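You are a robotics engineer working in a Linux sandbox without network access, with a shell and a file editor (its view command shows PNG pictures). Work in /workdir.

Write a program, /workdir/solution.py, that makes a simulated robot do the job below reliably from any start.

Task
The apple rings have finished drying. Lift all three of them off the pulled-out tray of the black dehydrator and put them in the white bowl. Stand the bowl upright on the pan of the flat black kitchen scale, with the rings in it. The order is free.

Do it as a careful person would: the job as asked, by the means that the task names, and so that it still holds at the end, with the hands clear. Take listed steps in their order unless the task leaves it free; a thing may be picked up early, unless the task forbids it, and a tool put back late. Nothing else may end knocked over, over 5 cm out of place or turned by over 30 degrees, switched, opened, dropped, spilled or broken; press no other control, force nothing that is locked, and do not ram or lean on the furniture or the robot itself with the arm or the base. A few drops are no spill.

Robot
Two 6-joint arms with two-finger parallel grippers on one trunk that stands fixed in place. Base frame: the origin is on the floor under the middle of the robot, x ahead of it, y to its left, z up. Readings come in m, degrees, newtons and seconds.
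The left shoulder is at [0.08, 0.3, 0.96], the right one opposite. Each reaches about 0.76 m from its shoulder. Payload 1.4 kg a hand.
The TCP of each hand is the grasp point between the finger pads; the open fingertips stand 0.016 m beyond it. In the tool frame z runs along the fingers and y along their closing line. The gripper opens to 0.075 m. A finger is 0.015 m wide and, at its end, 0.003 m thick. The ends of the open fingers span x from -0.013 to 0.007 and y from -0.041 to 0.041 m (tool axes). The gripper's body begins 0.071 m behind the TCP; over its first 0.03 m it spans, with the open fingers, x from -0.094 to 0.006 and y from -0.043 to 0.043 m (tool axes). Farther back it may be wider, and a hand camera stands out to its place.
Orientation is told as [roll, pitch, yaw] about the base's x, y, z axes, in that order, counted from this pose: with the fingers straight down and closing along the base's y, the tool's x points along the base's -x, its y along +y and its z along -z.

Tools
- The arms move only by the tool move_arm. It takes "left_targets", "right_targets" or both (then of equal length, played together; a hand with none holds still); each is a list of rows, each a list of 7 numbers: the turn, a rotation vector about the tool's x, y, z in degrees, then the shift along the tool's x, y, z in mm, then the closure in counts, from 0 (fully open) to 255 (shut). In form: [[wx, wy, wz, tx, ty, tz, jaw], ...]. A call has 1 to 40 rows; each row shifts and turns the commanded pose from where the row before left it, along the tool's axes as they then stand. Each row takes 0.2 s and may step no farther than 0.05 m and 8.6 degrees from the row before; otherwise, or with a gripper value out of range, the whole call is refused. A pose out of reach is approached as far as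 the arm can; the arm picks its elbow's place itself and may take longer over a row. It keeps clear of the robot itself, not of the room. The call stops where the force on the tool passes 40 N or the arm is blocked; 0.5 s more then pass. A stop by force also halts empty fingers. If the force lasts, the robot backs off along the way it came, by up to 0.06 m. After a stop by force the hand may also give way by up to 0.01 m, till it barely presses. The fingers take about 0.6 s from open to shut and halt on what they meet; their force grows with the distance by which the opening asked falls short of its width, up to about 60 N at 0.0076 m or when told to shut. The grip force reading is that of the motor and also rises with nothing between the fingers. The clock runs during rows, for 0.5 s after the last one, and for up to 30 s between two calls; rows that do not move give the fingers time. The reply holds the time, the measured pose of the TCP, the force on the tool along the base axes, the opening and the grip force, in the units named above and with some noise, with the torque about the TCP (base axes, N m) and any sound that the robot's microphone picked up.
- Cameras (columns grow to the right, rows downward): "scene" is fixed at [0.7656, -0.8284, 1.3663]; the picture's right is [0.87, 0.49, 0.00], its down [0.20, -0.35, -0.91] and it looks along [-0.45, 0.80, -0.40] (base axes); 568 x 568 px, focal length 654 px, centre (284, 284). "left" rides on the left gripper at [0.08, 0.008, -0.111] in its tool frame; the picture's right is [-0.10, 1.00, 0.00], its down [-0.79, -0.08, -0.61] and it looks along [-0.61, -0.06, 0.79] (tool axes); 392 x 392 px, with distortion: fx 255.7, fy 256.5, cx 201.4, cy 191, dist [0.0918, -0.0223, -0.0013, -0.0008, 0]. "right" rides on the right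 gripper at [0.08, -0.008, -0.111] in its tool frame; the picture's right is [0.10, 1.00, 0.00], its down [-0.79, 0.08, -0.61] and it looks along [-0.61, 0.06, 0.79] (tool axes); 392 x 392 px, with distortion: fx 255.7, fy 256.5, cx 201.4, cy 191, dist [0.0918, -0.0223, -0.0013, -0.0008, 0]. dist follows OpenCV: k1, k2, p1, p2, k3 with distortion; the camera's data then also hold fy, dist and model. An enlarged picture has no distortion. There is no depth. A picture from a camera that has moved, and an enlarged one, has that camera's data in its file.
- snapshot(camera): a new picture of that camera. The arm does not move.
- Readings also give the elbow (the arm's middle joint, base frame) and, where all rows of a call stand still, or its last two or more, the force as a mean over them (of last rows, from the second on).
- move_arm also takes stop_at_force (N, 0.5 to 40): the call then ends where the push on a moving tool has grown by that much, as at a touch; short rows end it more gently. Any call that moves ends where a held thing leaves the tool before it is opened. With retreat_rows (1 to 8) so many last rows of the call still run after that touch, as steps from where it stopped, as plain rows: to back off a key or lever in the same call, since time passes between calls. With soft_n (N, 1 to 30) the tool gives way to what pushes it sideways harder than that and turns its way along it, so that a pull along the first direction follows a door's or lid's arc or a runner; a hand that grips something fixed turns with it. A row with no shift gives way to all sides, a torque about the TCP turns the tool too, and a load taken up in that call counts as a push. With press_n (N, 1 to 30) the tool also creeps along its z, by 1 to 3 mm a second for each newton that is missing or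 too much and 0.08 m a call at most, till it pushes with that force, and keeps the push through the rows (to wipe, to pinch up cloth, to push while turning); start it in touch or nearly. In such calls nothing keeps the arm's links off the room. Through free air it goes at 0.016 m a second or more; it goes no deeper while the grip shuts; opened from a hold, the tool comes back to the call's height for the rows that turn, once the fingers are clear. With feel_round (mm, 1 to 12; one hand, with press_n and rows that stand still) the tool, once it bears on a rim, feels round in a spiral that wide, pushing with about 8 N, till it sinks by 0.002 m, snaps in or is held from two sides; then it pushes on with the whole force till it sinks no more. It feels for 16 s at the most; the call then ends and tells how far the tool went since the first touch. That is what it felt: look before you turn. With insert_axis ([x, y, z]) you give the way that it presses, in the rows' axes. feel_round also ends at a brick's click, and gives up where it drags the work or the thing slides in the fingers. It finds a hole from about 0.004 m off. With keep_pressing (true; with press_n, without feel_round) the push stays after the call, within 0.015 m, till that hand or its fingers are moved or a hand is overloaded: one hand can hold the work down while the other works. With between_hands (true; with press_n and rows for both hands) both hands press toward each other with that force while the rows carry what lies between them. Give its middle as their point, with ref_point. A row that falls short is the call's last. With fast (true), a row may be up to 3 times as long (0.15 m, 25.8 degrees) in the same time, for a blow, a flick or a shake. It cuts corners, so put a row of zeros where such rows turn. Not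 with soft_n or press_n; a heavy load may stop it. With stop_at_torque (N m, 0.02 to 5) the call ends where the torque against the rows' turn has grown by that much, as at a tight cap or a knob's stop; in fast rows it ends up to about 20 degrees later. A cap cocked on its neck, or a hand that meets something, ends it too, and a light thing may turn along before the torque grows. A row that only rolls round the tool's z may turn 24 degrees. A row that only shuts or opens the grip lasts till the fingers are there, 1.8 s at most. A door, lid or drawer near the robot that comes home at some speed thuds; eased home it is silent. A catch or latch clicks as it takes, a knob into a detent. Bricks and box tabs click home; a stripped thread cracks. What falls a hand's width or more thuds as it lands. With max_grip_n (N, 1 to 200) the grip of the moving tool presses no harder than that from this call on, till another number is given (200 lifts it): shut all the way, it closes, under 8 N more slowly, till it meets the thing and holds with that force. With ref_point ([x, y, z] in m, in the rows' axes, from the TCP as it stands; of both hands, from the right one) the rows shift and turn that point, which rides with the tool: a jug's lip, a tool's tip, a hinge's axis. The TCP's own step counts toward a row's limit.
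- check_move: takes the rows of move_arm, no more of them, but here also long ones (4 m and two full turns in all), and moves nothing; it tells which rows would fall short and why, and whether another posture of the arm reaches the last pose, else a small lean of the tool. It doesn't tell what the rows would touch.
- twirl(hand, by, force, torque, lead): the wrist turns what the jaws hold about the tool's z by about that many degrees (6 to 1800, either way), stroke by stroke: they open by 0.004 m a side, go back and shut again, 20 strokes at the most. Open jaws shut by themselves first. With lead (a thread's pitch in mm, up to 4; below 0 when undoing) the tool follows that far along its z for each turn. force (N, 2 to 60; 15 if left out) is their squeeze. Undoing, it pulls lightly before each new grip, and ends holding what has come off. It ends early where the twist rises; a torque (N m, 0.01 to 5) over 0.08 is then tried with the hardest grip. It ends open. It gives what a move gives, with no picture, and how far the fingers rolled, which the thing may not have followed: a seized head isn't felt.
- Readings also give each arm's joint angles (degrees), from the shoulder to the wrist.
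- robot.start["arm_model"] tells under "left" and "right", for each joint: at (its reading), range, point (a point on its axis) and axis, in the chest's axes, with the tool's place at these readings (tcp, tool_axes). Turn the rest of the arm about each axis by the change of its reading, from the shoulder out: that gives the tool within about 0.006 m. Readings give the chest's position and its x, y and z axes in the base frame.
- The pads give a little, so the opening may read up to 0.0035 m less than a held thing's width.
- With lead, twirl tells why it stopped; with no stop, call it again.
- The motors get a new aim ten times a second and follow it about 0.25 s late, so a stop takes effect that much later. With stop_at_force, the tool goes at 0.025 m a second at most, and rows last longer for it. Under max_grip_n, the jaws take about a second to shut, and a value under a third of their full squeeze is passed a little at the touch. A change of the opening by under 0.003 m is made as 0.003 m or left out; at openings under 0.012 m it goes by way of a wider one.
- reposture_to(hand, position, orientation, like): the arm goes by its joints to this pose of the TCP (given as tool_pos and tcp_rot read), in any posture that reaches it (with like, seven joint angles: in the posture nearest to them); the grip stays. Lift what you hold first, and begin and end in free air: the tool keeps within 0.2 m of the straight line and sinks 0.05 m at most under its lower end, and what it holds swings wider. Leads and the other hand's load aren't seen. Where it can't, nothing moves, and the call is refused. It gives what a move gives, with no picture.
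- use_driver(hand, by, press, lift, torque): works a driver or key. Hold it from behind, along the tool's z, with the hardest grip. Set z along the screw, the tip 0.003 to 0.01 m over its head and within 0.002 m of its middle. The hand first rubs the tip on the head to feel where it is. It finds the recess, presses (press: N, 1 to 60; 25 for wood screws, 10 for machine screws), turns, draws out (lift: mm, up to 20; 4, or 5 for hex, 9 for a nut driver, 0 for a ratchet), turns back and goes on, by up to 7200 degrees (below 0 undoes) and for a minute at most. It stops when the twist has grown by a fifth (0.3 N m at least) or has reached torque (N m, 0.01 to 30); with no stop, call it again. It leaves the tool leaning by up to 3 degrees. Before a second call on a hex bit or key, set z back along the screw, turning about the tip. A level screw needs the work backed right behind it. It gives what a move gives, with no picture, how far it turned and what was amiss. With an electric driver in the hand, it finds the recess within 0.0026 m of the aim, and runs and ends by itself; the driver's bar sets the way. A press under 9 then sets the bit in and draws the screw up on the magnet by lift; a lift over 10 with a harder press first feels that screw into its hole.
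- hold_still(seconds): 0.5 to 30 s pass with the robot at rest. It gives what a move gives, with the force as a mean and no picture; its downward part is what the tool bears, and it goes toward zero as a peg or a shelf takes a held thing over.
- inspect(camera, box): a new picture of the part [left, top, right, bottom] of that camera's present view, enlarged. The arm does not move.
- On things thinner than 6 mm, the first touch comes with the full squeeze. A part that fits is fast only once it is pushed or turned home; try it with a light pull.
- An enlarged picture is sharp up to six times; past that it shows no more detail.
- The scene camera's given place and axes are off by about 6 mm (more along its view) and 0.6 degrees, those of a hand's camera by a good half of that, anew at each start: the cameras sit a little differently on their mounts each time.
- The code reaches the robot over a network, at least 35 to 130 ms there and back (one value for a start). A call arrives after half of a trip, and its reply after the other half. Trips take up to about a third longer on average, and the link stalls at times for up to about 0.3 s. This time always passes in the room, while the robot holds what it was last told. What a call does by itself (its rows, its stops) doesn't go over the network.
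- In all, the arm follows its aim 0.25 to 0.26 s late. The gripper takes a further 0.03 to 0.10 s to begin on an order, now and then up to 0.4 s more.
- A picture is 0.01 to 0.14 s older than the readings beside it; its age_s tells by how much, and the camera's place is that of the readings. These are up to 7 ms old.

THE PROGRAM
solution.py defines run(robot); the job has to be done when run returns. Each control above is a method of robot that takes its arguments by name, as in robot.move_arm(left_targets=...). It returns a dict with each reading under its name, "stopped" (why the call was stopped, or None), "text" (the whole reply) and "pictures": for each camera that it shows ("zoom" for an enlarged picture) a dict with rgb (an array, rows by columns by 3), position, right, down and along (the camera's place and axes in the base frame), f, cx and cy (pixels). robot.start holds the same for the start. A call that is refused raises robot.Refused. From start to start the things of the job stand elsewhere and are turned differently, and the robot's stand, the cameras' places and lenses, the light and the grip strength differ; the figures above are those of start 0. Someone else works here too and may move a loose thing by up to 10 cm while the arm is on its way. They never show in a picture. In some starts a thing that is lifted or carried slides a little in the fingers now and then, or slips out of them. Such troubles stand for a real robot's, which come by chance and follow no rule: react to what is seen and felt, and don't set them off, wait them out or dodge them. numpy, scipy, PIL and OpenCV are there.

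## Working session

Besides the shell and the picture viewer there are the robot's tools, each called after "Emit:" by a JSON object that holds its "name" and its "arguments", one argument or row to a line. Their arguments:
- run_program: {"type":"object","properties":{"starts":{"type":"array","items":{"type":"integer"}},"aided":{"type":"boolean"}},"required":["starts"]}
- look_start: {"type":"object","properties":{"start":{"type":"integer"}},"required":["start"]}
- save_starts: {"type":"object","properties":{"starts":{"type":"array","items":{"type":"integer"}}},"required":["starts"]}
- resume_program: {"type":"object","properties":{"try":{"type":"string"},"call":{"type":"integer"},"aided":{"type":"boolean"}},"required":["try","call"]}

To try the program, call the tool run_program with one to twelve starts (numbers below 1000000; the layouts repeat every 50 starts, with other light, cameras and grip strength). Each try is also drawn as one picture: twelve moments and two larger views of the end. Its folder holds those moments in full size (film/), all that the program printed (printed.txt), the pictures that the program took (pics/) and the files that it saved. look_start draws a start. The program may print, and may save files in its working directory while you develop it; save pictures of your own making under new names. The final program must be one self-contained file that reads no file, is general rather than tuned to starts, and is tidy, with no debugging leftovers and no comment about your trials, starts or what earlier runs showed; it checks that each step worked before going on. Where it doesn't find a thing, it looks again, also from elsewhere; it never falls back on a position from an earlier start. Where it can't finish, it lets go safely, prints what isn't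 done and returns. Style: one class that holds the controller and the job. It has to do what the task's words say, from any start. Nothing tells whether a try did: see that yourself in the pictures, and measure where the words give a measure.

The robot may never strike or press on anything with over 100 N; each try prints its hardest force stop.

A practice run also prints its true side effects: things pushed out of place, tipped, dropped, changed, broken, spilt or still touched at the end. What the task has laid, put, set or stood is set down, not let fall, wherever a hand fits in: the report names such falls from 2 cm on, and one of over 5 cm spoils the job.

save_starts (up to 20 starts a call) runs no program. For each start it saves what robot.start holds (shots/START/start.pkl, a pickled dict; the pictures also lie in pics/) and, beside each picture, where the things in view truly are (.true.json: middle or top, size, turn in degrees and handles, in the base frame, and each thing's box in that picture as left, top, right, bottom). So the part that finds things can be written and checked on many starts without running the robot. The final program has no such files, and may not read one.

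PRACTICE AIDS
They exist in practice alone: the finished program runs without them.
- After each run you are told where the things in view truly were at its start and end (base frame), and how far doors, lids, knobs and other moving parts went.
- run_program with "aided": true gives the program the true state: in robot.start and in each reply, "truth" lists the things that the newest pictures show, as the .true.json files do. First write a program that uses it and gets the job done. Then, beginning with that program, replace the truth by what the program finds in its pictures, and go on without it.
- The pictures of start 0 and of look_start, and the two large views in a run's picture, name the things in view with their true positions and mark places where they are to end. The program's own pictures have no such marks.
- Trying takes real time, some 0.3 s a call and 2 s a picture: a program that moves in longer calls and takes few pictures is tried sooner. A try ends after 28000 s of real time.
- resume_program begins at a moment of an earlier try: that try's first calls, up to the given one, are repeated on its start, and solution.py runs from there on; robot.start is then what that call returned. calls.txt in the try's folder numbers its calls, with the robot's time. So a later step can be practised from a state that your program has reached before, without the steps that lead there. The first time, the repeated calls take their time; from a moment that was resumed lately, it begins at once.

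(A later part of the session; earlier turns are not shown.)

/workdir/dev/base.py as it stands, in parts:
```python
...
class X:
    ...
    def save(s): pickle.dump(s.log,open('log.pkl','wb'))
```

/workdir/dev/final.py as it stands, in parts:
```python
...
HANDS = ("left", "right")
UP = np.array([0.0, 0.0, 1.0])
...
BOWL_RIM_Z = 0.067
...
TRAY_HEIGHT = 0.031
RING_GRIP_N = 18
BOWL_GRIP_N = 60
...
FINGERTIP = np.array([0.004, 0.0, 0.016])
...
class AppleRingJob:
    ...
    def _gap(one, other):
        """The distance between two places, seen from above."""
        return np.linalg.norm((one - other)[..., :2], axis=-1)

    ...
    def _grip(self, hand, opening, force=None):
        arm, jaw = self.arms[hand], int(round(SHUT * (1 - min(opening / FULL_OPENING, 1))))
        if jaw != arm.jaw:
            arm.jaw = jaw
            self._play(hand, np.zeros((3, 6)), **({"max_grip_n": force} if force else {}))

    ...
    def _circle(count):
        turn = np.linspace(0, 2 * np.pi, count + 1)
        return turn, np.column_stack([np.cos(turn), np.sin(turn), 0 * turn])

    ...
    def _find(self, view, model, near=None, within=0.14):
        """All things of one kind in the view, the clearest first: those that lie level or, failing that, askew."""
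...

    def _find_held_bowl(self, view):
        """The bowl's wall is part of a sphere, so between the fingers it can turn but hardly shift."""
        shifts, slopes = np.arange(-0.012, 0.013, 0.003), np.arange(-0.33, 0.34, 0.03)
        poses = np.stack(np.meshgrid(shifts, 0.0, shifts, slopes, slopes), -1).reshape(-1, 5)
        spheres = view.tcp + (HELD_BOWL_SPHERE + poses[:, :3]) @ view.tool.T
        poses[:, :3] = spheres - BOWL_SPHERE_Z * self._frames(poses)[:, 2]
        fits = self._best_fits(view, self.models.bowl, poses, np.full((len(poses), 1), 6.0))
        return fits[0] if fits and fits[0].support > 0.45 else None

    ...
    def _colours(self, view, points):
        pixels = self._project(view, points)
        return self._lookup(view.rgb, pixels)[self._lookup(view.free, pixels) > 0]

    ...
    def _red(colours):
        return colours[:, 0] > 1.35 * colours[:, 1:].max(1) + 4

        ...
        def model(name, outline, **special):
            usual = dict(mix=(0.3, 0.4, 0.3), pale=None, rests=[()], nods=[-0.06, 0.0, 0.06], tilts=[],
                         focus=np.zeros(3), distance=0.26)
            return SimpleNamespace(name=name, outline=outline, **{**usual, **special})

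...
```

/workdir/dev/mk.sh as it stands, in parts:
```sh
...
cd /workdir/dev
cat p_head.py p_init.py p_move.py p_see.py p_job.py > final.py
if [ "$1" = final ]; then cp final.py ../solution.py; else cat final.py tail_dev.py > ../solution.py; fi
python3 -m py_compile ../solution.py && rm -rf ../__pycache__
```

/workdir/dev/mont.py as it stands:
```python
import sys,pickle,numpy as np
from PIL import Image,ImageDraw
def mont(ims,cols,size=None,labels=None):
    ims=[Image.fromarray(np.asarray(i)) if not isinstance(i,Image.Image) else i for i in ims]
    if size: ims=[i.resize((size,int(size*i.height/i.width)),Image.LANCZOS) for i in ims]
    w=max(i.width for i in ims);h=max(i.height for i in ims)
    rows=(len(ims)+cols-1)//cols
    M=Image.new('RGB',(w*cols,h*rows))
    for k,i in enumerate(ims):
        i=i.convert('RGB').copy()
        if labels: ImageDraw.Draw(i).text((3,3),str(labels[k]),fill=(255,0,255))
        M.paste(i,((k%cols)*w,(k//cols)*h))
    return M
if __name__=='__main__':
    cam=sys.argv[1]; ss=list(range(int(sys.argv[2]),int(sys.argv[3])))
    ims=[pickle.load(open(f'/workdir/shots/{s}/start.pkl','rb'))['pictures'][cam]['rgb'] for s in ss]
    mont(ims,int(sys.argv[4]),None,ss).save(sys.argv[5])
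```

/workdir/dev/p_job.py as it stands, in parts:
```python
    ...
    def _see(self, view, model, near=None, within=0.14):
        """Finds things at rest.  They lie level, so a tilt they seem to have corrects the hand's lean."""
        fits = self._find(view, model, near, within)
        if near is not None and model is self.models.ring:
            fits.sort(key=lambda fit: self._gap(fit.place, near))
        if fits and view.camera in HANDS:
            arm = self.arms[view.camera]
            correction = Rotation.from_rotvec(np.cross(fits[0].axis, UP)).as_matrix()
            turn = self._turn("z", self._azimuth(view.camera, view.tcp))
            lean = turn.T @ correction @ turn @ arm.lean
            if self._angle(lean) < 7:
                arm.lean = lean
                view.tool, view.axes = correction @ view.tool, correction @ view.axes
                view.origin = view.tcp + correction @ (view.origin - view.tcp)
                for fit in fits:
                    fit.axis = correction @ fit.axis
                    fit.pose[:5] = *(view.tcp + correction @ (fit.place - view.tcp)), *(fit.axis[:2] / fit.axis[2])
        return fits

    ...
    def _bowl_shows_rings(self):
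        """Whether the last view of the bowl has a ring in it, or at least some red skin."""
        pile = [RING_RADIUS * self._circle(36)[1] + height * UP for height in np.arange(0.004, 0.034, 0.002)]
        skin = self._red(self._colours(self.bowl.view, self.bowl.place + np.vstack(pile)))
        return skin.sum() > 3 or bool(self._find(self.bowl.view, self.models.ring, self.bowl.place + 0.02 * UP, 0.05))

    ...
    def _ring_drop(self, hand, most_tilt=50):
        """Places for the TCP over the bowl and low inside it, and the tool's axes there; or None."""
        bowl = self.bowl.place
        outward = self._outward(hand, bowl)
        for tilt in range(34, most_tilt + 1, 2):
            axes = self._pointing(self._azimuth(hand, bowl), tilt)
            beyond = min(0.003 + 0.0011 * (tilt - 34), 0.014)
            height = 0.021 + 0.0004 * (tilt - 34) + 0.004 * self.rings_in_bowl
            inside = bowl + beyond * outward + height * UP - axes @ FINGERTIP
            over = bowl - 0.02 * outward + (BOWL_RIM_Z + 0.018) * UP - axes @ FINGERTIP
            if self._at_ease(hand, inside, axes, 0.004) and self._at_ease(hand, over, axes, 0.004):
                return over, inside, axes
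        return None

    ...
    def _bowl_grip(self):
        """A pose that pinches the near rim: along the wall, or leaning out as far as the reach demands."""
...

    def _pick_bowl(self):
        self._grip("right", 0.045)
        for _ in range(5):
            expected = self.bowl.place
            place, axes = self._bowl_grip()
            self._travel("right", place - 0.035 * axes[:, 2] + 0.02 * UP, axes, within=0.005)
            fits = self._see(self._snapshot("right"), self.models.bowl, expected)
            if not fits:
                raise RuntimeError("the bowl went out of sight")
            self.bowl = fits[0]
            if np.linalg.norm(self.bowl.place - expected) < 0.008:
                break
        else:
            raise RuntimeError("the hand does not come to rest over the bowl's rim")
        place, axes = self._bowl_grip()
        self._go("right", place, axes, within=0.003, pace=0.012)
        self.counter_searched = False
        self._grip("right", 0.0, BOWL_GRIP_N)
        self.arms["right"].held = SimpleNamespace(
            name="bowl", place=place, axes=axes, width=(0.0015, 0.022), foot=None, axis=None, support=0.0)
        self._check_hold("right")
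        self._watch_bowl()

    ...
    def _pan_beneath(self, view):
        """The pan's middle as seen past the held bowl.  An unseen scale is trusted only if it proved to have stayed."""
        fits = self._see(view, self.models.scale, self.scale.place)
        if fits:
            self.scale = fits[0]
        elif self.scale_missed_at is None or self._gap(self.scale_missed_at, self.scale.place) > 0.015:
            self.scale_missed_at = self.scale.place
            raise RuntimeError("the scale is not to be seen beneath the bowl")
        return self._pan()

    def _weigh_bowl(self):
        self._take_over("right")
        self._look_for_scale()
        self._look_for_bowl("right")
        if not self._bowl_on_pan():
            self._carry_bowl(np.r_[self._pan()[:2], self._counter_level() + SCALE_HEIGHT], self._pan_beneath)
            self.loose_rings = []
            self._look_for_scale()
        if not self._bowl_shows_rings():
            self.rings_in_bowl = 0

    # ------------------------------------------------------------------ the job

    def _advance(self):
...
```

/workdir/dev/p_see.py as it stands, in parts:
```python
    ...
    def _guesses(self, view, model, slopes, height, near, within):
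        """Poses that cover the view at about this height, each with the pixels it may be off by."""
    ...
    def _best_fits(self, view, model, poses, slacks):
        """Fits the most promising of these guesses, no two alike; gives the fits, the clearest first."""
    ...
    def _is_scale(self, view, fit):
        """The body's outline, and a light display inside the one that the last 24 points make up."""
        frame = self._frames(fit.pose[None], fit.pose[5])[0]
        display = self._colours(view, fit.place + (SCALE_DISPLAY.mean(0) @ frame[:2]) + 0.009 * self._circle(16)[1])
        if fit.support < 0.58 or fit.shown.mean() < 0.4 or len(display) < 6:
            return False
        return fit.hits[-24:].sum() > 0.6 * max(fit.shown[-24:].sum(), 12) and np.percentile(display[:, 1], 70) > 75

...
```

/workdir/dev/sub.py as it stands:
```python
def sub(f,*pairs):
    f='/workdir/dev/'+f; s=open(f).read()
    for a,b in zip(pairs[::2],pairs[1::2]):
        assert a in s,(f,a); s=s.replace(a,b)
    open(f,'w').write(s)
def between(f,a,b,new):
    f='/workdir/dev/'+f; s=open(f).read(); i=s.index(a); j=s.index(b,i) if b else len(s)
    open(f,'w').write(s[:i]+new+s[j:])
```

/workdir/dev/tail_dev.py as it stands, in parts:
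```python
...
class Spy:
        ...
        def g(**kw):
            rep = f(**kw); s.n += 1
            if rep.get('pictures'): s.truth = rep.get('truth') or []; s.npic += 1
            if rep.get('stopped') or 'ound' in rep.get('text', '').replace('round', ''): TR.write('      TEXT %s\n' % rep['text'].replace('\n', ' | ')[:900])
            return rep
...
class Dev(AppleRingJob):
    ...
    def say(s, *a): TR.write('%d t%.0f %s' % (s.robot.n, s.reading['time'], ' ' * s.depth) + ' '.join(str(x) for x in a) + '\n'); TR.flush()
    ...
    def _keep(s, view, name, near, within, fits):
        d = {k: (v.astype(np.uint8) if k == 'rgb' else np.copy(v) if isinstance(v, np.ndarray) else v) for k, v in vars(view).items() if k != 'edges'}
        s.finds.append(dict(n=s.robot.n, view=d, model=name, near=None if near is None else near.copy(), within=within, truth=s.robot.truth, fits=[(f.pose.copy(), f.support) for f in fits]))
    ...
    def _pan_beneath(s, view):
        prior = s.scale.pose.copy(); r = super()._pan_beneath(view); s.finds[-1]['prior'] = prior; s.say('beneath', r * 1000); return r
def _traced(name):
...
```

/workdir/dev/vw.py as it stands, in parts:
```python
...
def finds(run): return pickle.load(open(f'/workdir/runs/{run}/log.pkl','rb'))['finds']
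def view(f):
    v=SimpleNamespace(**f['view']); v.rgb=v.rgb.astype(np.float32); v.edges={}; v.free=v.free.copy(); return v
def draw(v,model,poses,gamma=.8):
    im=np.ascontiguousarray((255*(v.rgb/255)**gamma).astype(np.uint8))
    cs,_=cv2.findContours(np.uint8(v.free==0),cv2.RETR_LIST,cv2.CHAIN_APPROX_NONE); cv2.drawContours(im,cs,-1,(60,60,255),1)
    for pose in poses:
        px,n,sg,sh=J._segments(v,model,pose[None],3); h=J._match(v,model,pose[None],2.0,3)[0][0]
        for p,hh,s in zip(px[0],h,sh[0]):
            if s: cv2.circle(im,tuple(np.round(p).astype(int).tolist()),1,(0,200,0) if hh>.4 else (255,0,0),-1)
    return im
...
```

```bash
cd /workdir && python3 dev/vw.py 020_start206:114 020_start207:139 020_start217:125,127 020_start214:88 && grep -n "def _is_scale" -A22 dev/p_see.py; grep -n "def _mask_bowl" -A12 dev/p_see.py
```

```text
306:    def _is_scale(self, view, fit):
307-        """The body's outline, and a light display inside the one that the last 24 points make up."""
308-        frame = self._frames(fit.pose[None], fit.pose[5])[0]
309-        display = self._colours(view, fit.place + (SCALE_DISPLAY.mean(0) @ frame[:2]) + 0.009 * self._circle(16)[1])
310-        if fit.support < 0.58 or fit.shown.mean() < 0.4 or len(display) < 6:
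311-            return False
312-        return fit.hits[-24:].sum() > 0.6 * max(fit.shown[-24:].sum(), 12) and np.percentile(display[:, 1], 70) > 75
313-
314-    def _models(self):
315-        """For each kind of thing: its outline, its test, how to search for it and from where to look at it."""
316-        def model(name, outline, **special):
317-            usual = dict(mix=(0.3, 0.4, 0.3), pale=None, rests=[()], nods=[-0.06, 0.0, 0.06], tilts=[],
318-                         focus=np.zeros(3), distance=0.26)
319-            return SimpleNamespace(name=name, outline=outline, **{**usual, **special})
320-
321-        spread = [0.02, 0.02, 0.02, 0.07, 0.07]
322-        return SimpleNamespace(
323-            ring=model("ring", self._ring_outline, check=self._is_ring, radius=RING_RADIUS, step=0.003,
324-                       height=COUNTER_Z + 0.02, mix=(0.0, 1.3, -0.6), pale=(3, 85), rests=[(0.0, 0.0)],
325-                       tilts=[0.27, 0.58, 1.0], spread=spread + [0.001, 0.001]),
326-            bowl=model("bowl", self._bowl_outline, check=self._is_bowl, radius=BOWL_RADIUS, step=0.004,
327-                       height=COUNTER_Z + 0.005, pale=(7, 55), tilts=[0.15, 0.3], spread=spread, focus=0.045 * UP),
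328-            scale=model("scale", self._scale_outline, check=self._is_scale, radius=0.12, step=0.007,
34:    def _mask_bowl(self, view, bowl):
35-        walls = [radius * self._circle(24)[1] + z * UP for radius, z in BOWL_PROFILE]
36-        self._mask(view, bowl.place + np.vstack(walls) @ self._frames(bowl.pose[None])[0])
37-
38-    def _mask(self, view, points):
39-        """Marks what the convex body through these points covers as hidden."""
40-        hull = cv2.convexHull(np.round(self._project(view, points)).astype(np.int32))
41-        cv2.fillConvexPoly(view.free, hull, 0)
42-        cv2.polylines(view.free, [hull], True, 0, 5)
43-
44-    @staticmethod
45-    def _project(view, points):
46-        local = (points - view.origin) @ view.axes
```

View /workdir/dev/a.png

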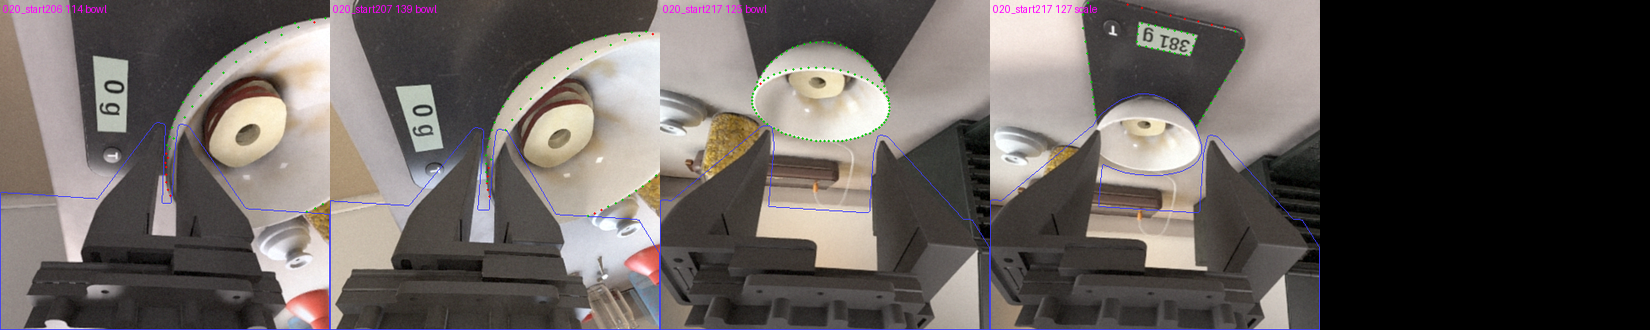

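```bash
cd /workdir/dev && sed -n 329,334p p_see.py && cat > t_ben.py <<'EOF'
import sys,glob,pickle
import numpy as np
from vw import *
runs=sorted(sum([glob.glob(f'/workdir/runs/{a}') for a in sys.argv[1:]],[]))
M=J.models.scale
for run in runs:
    name=run.split('/')[-1]; F=finds(name)
    for i,f in enumerate(F):
        if f['model']=='scale' and i and F[i-1]['n']==f['n'] and F[i-1]['model']=='bowl' and F[i-1]['near'] is None:
            v=view(f); level=np.outer(M.nods, v.axes[:2,2])
            fits=J._best_fits(v,M,*J._guesses(v,M,level,f['near'][2],f['near'],.14))
            T=[t['centre'] for t in f['truth'] if t['name']=='kitchen scale']
            out=[]
            for fit in fits[:2]:
                out.append('s%.2f sh%.2f disp%.0f/%d d%.0f ok%d'%(fit.support,fit.shown.mean(),fit.hits[-24:].sum(),fit.shown[-24:].sum(),1000*J._gap(fit.place,np.array(T[0])) if T else -1,J._is_scale(v,fit)))
            print(name[4:],f['n'],len(f['fits']),' | '.join(out))
EOF
python3 t_ben.py '020_*' '019_*'
```

```text
                        height=COUNTER_Z + SCALE_HEIGHT, rests=np.radians(np.arange(-90, 91, 6))[:, None],
                        nods=[0.0], spread=spread + [0.1], focus=np.array([-0.055, 0.0, 0.0]), distance=0.29),
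            fingers=model("fingers", self._finger_outline, mix=(1.0, 0.0, 0.0)))

    def _calibrate(self, hand, picture):
        """Finds where the camera truly sits, once a picture shows both open fingertips clearly."""
start100 138 1 s0.68 sh0.49 disp21/24 d4 ok1 | s0.67 sh0.49 disp21/24 d5 ok1
start103 143 1 s0.76 sh0.55 disp21/24 d7 ok1 | s0.62 sh0.56 disp22/24 d6 ok1
start110 139 1 s0.70 sh0.45 disp22/24 d5 ok1 | s0.69 sh0.45 disp22/24 d5 ok1
start119 174 1 s0.72 sh0.49 disp22/24 d4 ok1 | s0.71 sh0.49 disp21/24 d4 ok1
start125 107 1 s0.70 sh0.53 disp21/24 d7 ok1 | s0.69 sh0.53 disp21/24 d7 ok1
start84 105 1 s0.71 sh0.47 disp21/24 d4 ok1 | s0.71 sh0.47 disp21/24 d5 ok1
start86 115 1 s0.72 sh0.56 disp23/24 d6 ok1 | s0.71 sh0.55 disp23/24 d6 ok1
start89 148 1 s0.76 sh0.55 disp23/24 d8 ok1 | s0.76 sh0.55 disp23/24 d8 ok1
start202 151 1 s0.75 sh0.47 disp23/24 d3 ok1 | s0.74 sh0.46 disp23/24 d3 ok1
start204 144 1 s0.63 sh0.46 disp19/24 d17 ok1 | s0.62 sh0.46 disp17/24 d17 ok1
start205 146 1 s0.72 sh0.47 disp22/24 d6 ok1 | s0.72 sh0.47 disp21/24 d6 ok1
start206 114 0 s0.43 sh0.46 disp19/24 d9 ok0 | s0.37 sh0.59 disp10/24 d27 ok0
start206 144 0 s0.33 sh0.63 disp5/24 d61 ok0 | s0.30 sh0.59 disp10/24 d25 ok0
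start207 139 0 s0.45 sh0.65 disp14/24 d12 ok0 | s0.42 sh0.65 disp14/24 d13 ok0
start207 168 0 s0.42 sh0.65 disp13/24 d14 ok0 | s0.42 sh0.62 disp10/22 d20 ok0
start208 115 1 s0.66 sh0.46 disp21/24 d7 ok1 | s0.66 sh0.46 disp21/24 d7 ok1
start209 148 1 s0.77 sh0.55 disp23/24 d3 ok1 | s0.76 sh0.55 disp23/24 d3 ok1
start211 141 1 s0.73 sh0.47 disp22/24 d4 ok1 | s0.71 sh0.47 disp21/24 d4 ok1
start214 208 1 s0.71 sh0.59 disp21/24 d5 ok1 | s0.71 sh0.56 disp22/24 d7 ok1
start215 119 1 s0.69 sh0.51 disp23/24 d8 ok1 | s0.68 sh0.51 disp21/24 d8 ok1
start216 106 1 s0.79 sh0.56 disp24/24 d4 ok1 | s0.73 sh0.56 disp22/24 d4 ok1
start217 117 1 s0.76 sh0.60 disp22/24 d3 ok1 | s0.72 sh0.58 disp22/24 d3 ok1
```

```bash
cd /workdir/dev && cat > t_shows.py <<'EOF'
import sys,glob,pickle
import numpy as np
from vw import *
runs=sorted(sum([glob.glob(f'/workdir/runs/{a}') for a in sys.argv[1:]],[]))
res={}
for run in runs:
    name=run.split('/')[-1]; F=finds(name)
    for i,f in enumerate(F[:-1]):
        if f['model']=='bowl' and f['fits'] and f['near'] is not None and F[i+1]['model']=='bowl' and F[i+1]['near'] is None and F[i+1]['view']['camera']=='right':
            v=view(f); pose=f['fits'][0][0]
            B=[t['centre'] for t in f['truth'] if t['name']=='used dish' and 'centre' in t]
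            n=sum(1 for t in f['truth'] if t['name']=='apple ring' and B and np.hypot(*(np.array(t['centre'])-B[0])[:2])<.04)
            pile=[0.032*J._circle(36)[1]+h*final.UP for h in np.arange(0.004,0.034,0.002)]
            skin=J._red(J._colours(v,pose[:3]+np.vstack(pile))).sum()
            res.setdefault(n,[]).append(int(skin))
for n in sorted(res): print(n,sorted(res[n]))
EOF
python3 t_shows.py '020_*' '019_*' '018_*' '017_*' '016_*'
```

```text
0 [0, 0, 0, 0, 0, 0, 0, 0, 0, 0, 0, 0, 0, 0, 0, 0, 0, 0, 0, 0, 0]
1 [5, 16, 19, 21, 23, 25, 25]
2 [75, 97, 101]
3 [38, 52, 64, 67, 73, 82, 84, 85, 86, 86, 87, 88, 89, 90, 90, 92, 98, 99, 102, 103, 103, 103, 103, 106, 107, 109, 110, 114, 116, 116, 118, 118, 118, 118, 118, 118, 119, 119, 120, 128, 129, 132, 134, 135, 138, 138, 140, 141, 141, 143, 144, 144, 150, 151, 152, 153, 163, 165, 179, 191]
```

```bash
cd /workdir/dev && cat > t_ben2.py <<'EOF'
import sys,time
from vw import *
M=J.models.scale; ims=[];lab=[]
for name,n in (('020_start206',114),('020_start206',144),('020_start207',139),('020_start207',168),('020_start204',144)):
    F=finds(name); f=[f for f in F if f['n']==n and f['model']=='scale'][0]
    prior=[g for g in F if g['n']<n and g['model']=='scale' and g['fits']][-1]['fits'][0][0]
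    v=view(f); t=time.time()
    fits=J._best_fits(v,M,*J._guesses(v,M,np.outer(M.nods,v.axes[:2,2]),f['near'][2],f['near'],.14))
    print(name,n,'now s%.2f'%fits[0].support,fits[0].place*1000,np.degrees(fits[0].pose[3:]),'prior',prior[:3]*1000,np.degrees(prior[3:]),'%.1fs'%(time.time()-t))
    ims.append(draw(v,M,[fits[0].pose])); lab.append('now')
    sl=np.stack(np.meshgrid(*[[-.06,0,.06]]*2),-1).reshape(-1,2); t=time.time()
    fits=J._best_fits(v,M,*J._guesses(v,M,sl,f['near'][2],f['near'],.14))
    print('    9 slopes s%.2f'%fits[0].support,fits[0].place*1000,np.degrees(fits[0].pose[3:]),J._is_scale(v,fits[0]),'%.1fs'%(time.time()-t))
    ims.append(draw(v,M,[fits[0].pose])); lab.append('slopes')
mont(ims[::2]+ims[1::2],5,330,lab[::2]+lab[1::2]).save('a.png')
EOF
python3 t_ben2.py
```

```text
020_start206 114 now s0.43 [ 536.2 -286.1  924.1] [-0.1 -2.4 -1.8] prior [ 532.8 -285.6  921.3] [ 1.3 -0.4 -1.7] 2.4s
    9 slopes s0.43 [ 536.2 -286.1  924.1] [-0.1 -2.4 -1.8] False 20.2s
020_start206 144 now s0.33 [ 505.  -335.5  899.7] [ -0.1  -0.1 -92.1] prior [ 533.4 -285.4  921.6] [ 1.1  0.4 -1.6] 2.4s
    9 slopes s0.38 [ 535.6 -301.1  929.9] [-2.9 -5.4 -1.3] False 19.9s
020_start207 139 now s0.45 [ 533.7 -341.3  931.2] [ 0.2 -2.2  2.1] prior [ 534.7 -328.8  926.3] [ 0.6 -0.   1.6] 2.6s
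    9 slopes s0.47 [ 532.9 -336.9  925.1] [ 1.3 -7.3  0.8] False 19.3s
020_start207 168 now s0.42 [ 533.7 -343.7  932.3] [ 0.8 -2.2  1.4] prior [ 535.7 -329.7  926.7] [0.2 0.3 1.5] 2.4s
    9 slopes s0.48 [ 533.7 -350.2  936.7] [-1.8 -5.8  0.5] False 19.5s
020_start204 144 now s0.63 [ 539.  -344.2  942.2] [ 0.6 -1.7 -6.7] prior [ 533.  -345.3  932.3] [ 0.8 -0.5 -6.5] 2.2s
    9 slopes s0.63 [ 538.9 -344.2  943. ] [ 0.4 -1.9 -6.8] True 18.3s
```

View /workdir/dev/a.png

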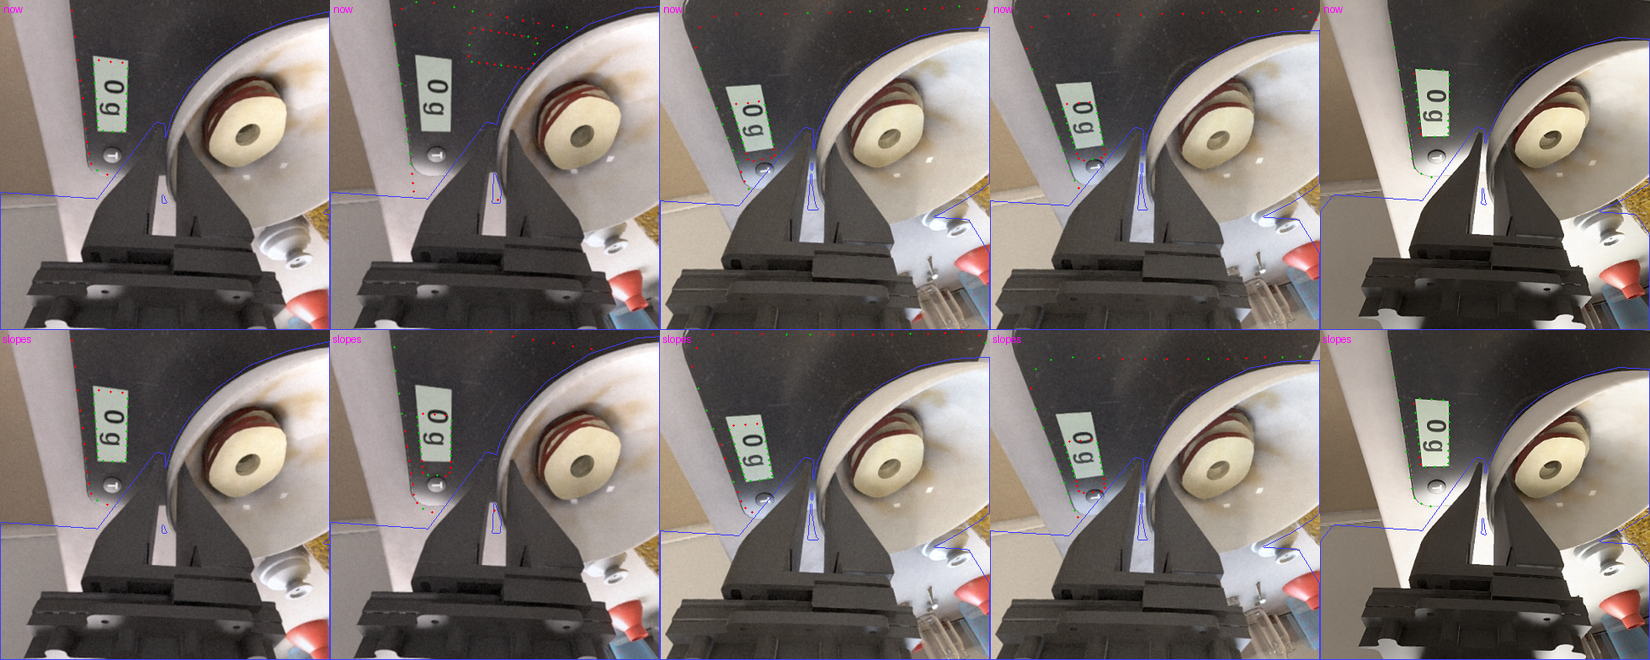

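```bash
cd /workdir/dev && cat > t_ben3.py <<'EOF'
import sys,glob,time
from vw import *
runs=sorted(sum([glob.glob(f'/workdir/runs/{a}') for a in sys.argv[1:]],[]))
M=J.models.scale; out=[]
for run in runs:
    name=run.split('/')[-1]; F=finds(name)
    for i,f in enumerate(F):
        if f['model']=='scale' and 'prior' in f:
            prior=f['prior']
        elif f['model']=='scale' and i and F[i-1]['n']==f['n'] and F[i-1]['model']=='bowl' and F[i-1]['near'] is None:
            prior=[g for g in F[:i] if g['model']=='scale' and g['fits']][-1]['fits'][0][0]
        else: continue
        v=view(f); t=time.time()
        s=np.arange(-0.021,0.022,0.003)
        poses=np.stack(np.meshgrid(s,s,s,0,0,0),-1).reshape(-1,6)+np.r_[prior[:3],0,0,prior[5]]
        fits=[x for x in J._best_fits(v,M,poses,np.full((len(poses),1),4.0)) if J._is_scale(v,x)]
        old=f['fits'][0] if f['fits'] else None
        if fits: out.append((fits[0].support,old[1] if old else 0,1000*J._gap(fits[0].place,old[0][:3]) if old else -1,time.time()-t))
        if not fits or not old or out[-1][2]>5: print(name,f['n'],'new',('s%.2f'%fits[0].support,(fits[0].place-prior[:3])*1000) if fits else None,'old',('s%.2f'%old[1],(old[0]-prior)[:3]*1000) if old else None)
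out=np.array(out); print(len(out),'support new',np.percentile(out[:,0],[0,10,50]).round(2)*100,'time',out[:,3].mean())
EOF
python3 t_ben3.py '020_*' '019_*' '018_*' '017_*' '016_*'
```

```text
020_start206 114 new ('s0.64', array([3.1, 2.6, 8.6])) old None
020_start206 144 new None old None
020_start207 139 new ('s0.69', array([-1.8,  0.5, -0.1])) old None
020_start207 168 new ('s0.69', array([-2.9,  1.1,  3.1])) old None
55 support new [62. 66. 71.] time 0.18001747998324308
```

```bash
cd /workdir/dev && mkdir -p bak2 && cp p_*.py bak2/ && python3 - <<'EOF'
from sub import sub, between
sub('p_see.py',
"""    def _find_held_bowl(self, view):
""",'''    def _find_again(self, view, model, known):
        """Searches finely, close round where a thing was last seen."""
        shifts = np.arange(-0.021, 0.022, 0.003)
        places = known.place + np.stack(np.meshgrid(shifts, shifts, shifts), -1).reshape(-1, 3)
        poses = np.c_[places, np.tile([0.0, 0.0, *known.pose[5:]], (len(places), 1))]
        fits = self._best_fits(view, model, poses, np.full((len(poses), 1), 4.0))
        return [fit for fit in fits if model.check(view, fit)][:1]

    def _find_held_bowl(self, view):
''')
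sub('p_job.py',
'''        """Finds things at rest.  They lie level, so a tilt they seem to have corrects the hand's lean."""
        fits = self._find(view, model, near, within)
        if near is not None and model is self.models.ring:
            fits.sort(key=lambda fit: self._gap(fit.place, near))
        if fits and view.camera in HANDS:
''','''        fits = self._find(view, model, near, within)
        if near is not None and model is self.models.ring:
            fits.sort(key=lambda fit: self._gap(fit.place, near))
        return self._levelled(view, fits)

    def _levelled(self, view, fits):
        """Things at rest lie level, so a tilt that they seem to have corrects the hand's lean, and their places."""
        if fits and view.camera in HANDS:
''',
"""        fits = self._see(view, self.models.scale, self.scale.place)
        if fits:
            self.scale = fits[0]
""","""        model = self.models.scale
        fits = self._find_again(view, model, self.scale) or self._find(view, model, self.scale.place)
        if fits:
            self.scale = self._levelled(view, fits)[0]
""",
'''    def _pick_bowl(self):
        self._grip("right", 0.045)
        for _ in range(5):
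''','''    def _hover_at_rim(self):
        """Brings the right hand to rest just over the near rim, where its camera looks down into the bowl."""
        for _ in range(5):
''',
'''            if np.linalg.norm(self.bowl.place - expected) < 0.008:
                break
        else:
            raise RuntimeError("the hand does not come to rest over the bowl's rim")
        place, axes = self._bowl_grip()
''','''            if np.linalg.norm(self.bowl.place - expected) < 0.008:
                return
        raise RuntimeError("the hand does not come to rest over the bowl's rim")

    def _pick_bowl(self):
        self._grip("right", 0.045)
        self._hover_at_rim()
        place, axes = self._bowl_grip()
''',
'''        if not self._bowl_shows_rings():
            self.rings_in_bowl = 0
''','''        if not self._bowl_shows_rings():
            self._hover_at_rim()
        if not self._bowl_shows_rings():
            self.rings_in_bowl = 0
''',
'''        """Places for the TCP over the bowl and low inside it, and the tool's axes there; or None."""
''','''        """Places for the TCP just within the rim on the tray's side and low in the bowl, and its axes; or None."""
''',
"""            over = bowl - 0.02 * outward + (BOWL_RIM_Z + 0.018) * UP - axes @ FINGERTIP
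""","""            over = bowl + 0.02 * (np.cross(UP, outward) - outward) + (BOWL_RIM_Z + 0.018) * UP - axes @ FINGERTIP
""")
sub('p_head.py',"RING_GRIP_N = 18","RING_GRIP_N = 60")
sub('tail_dev.py',"prior = s.scale.pose.copy(); r = super()._pan_beneath(view); s.finds[-1]['prior'] = prior; s.say('beneath', r * 1000); return r",
 "prior = s.scale.pose.copy(); s._keep(view, 'scale', prior[:3], 0.14, []); s.finds[-1]['prior'] = prior; r = super()._pan_beneath(view); s.say('beneath', r * 1000, 's%.2f' % s.scale.support); return r")
EOF
./mk.sh; awk 'length>120' final.py | wc -l; grep -n "def _fit" -B1 -A4 p_see.py
```

```text
0
172-
173:    def _fit(self, view, model, pose, spread, reaches):
174-        """Draws an outline onto the edges near it; spread says how far each value may stray."""
175-        image = self._edges(view, model)[0]
176-        spread = np.asarray(spread, float)
177-        offset = np.zeros(len(spread))
```

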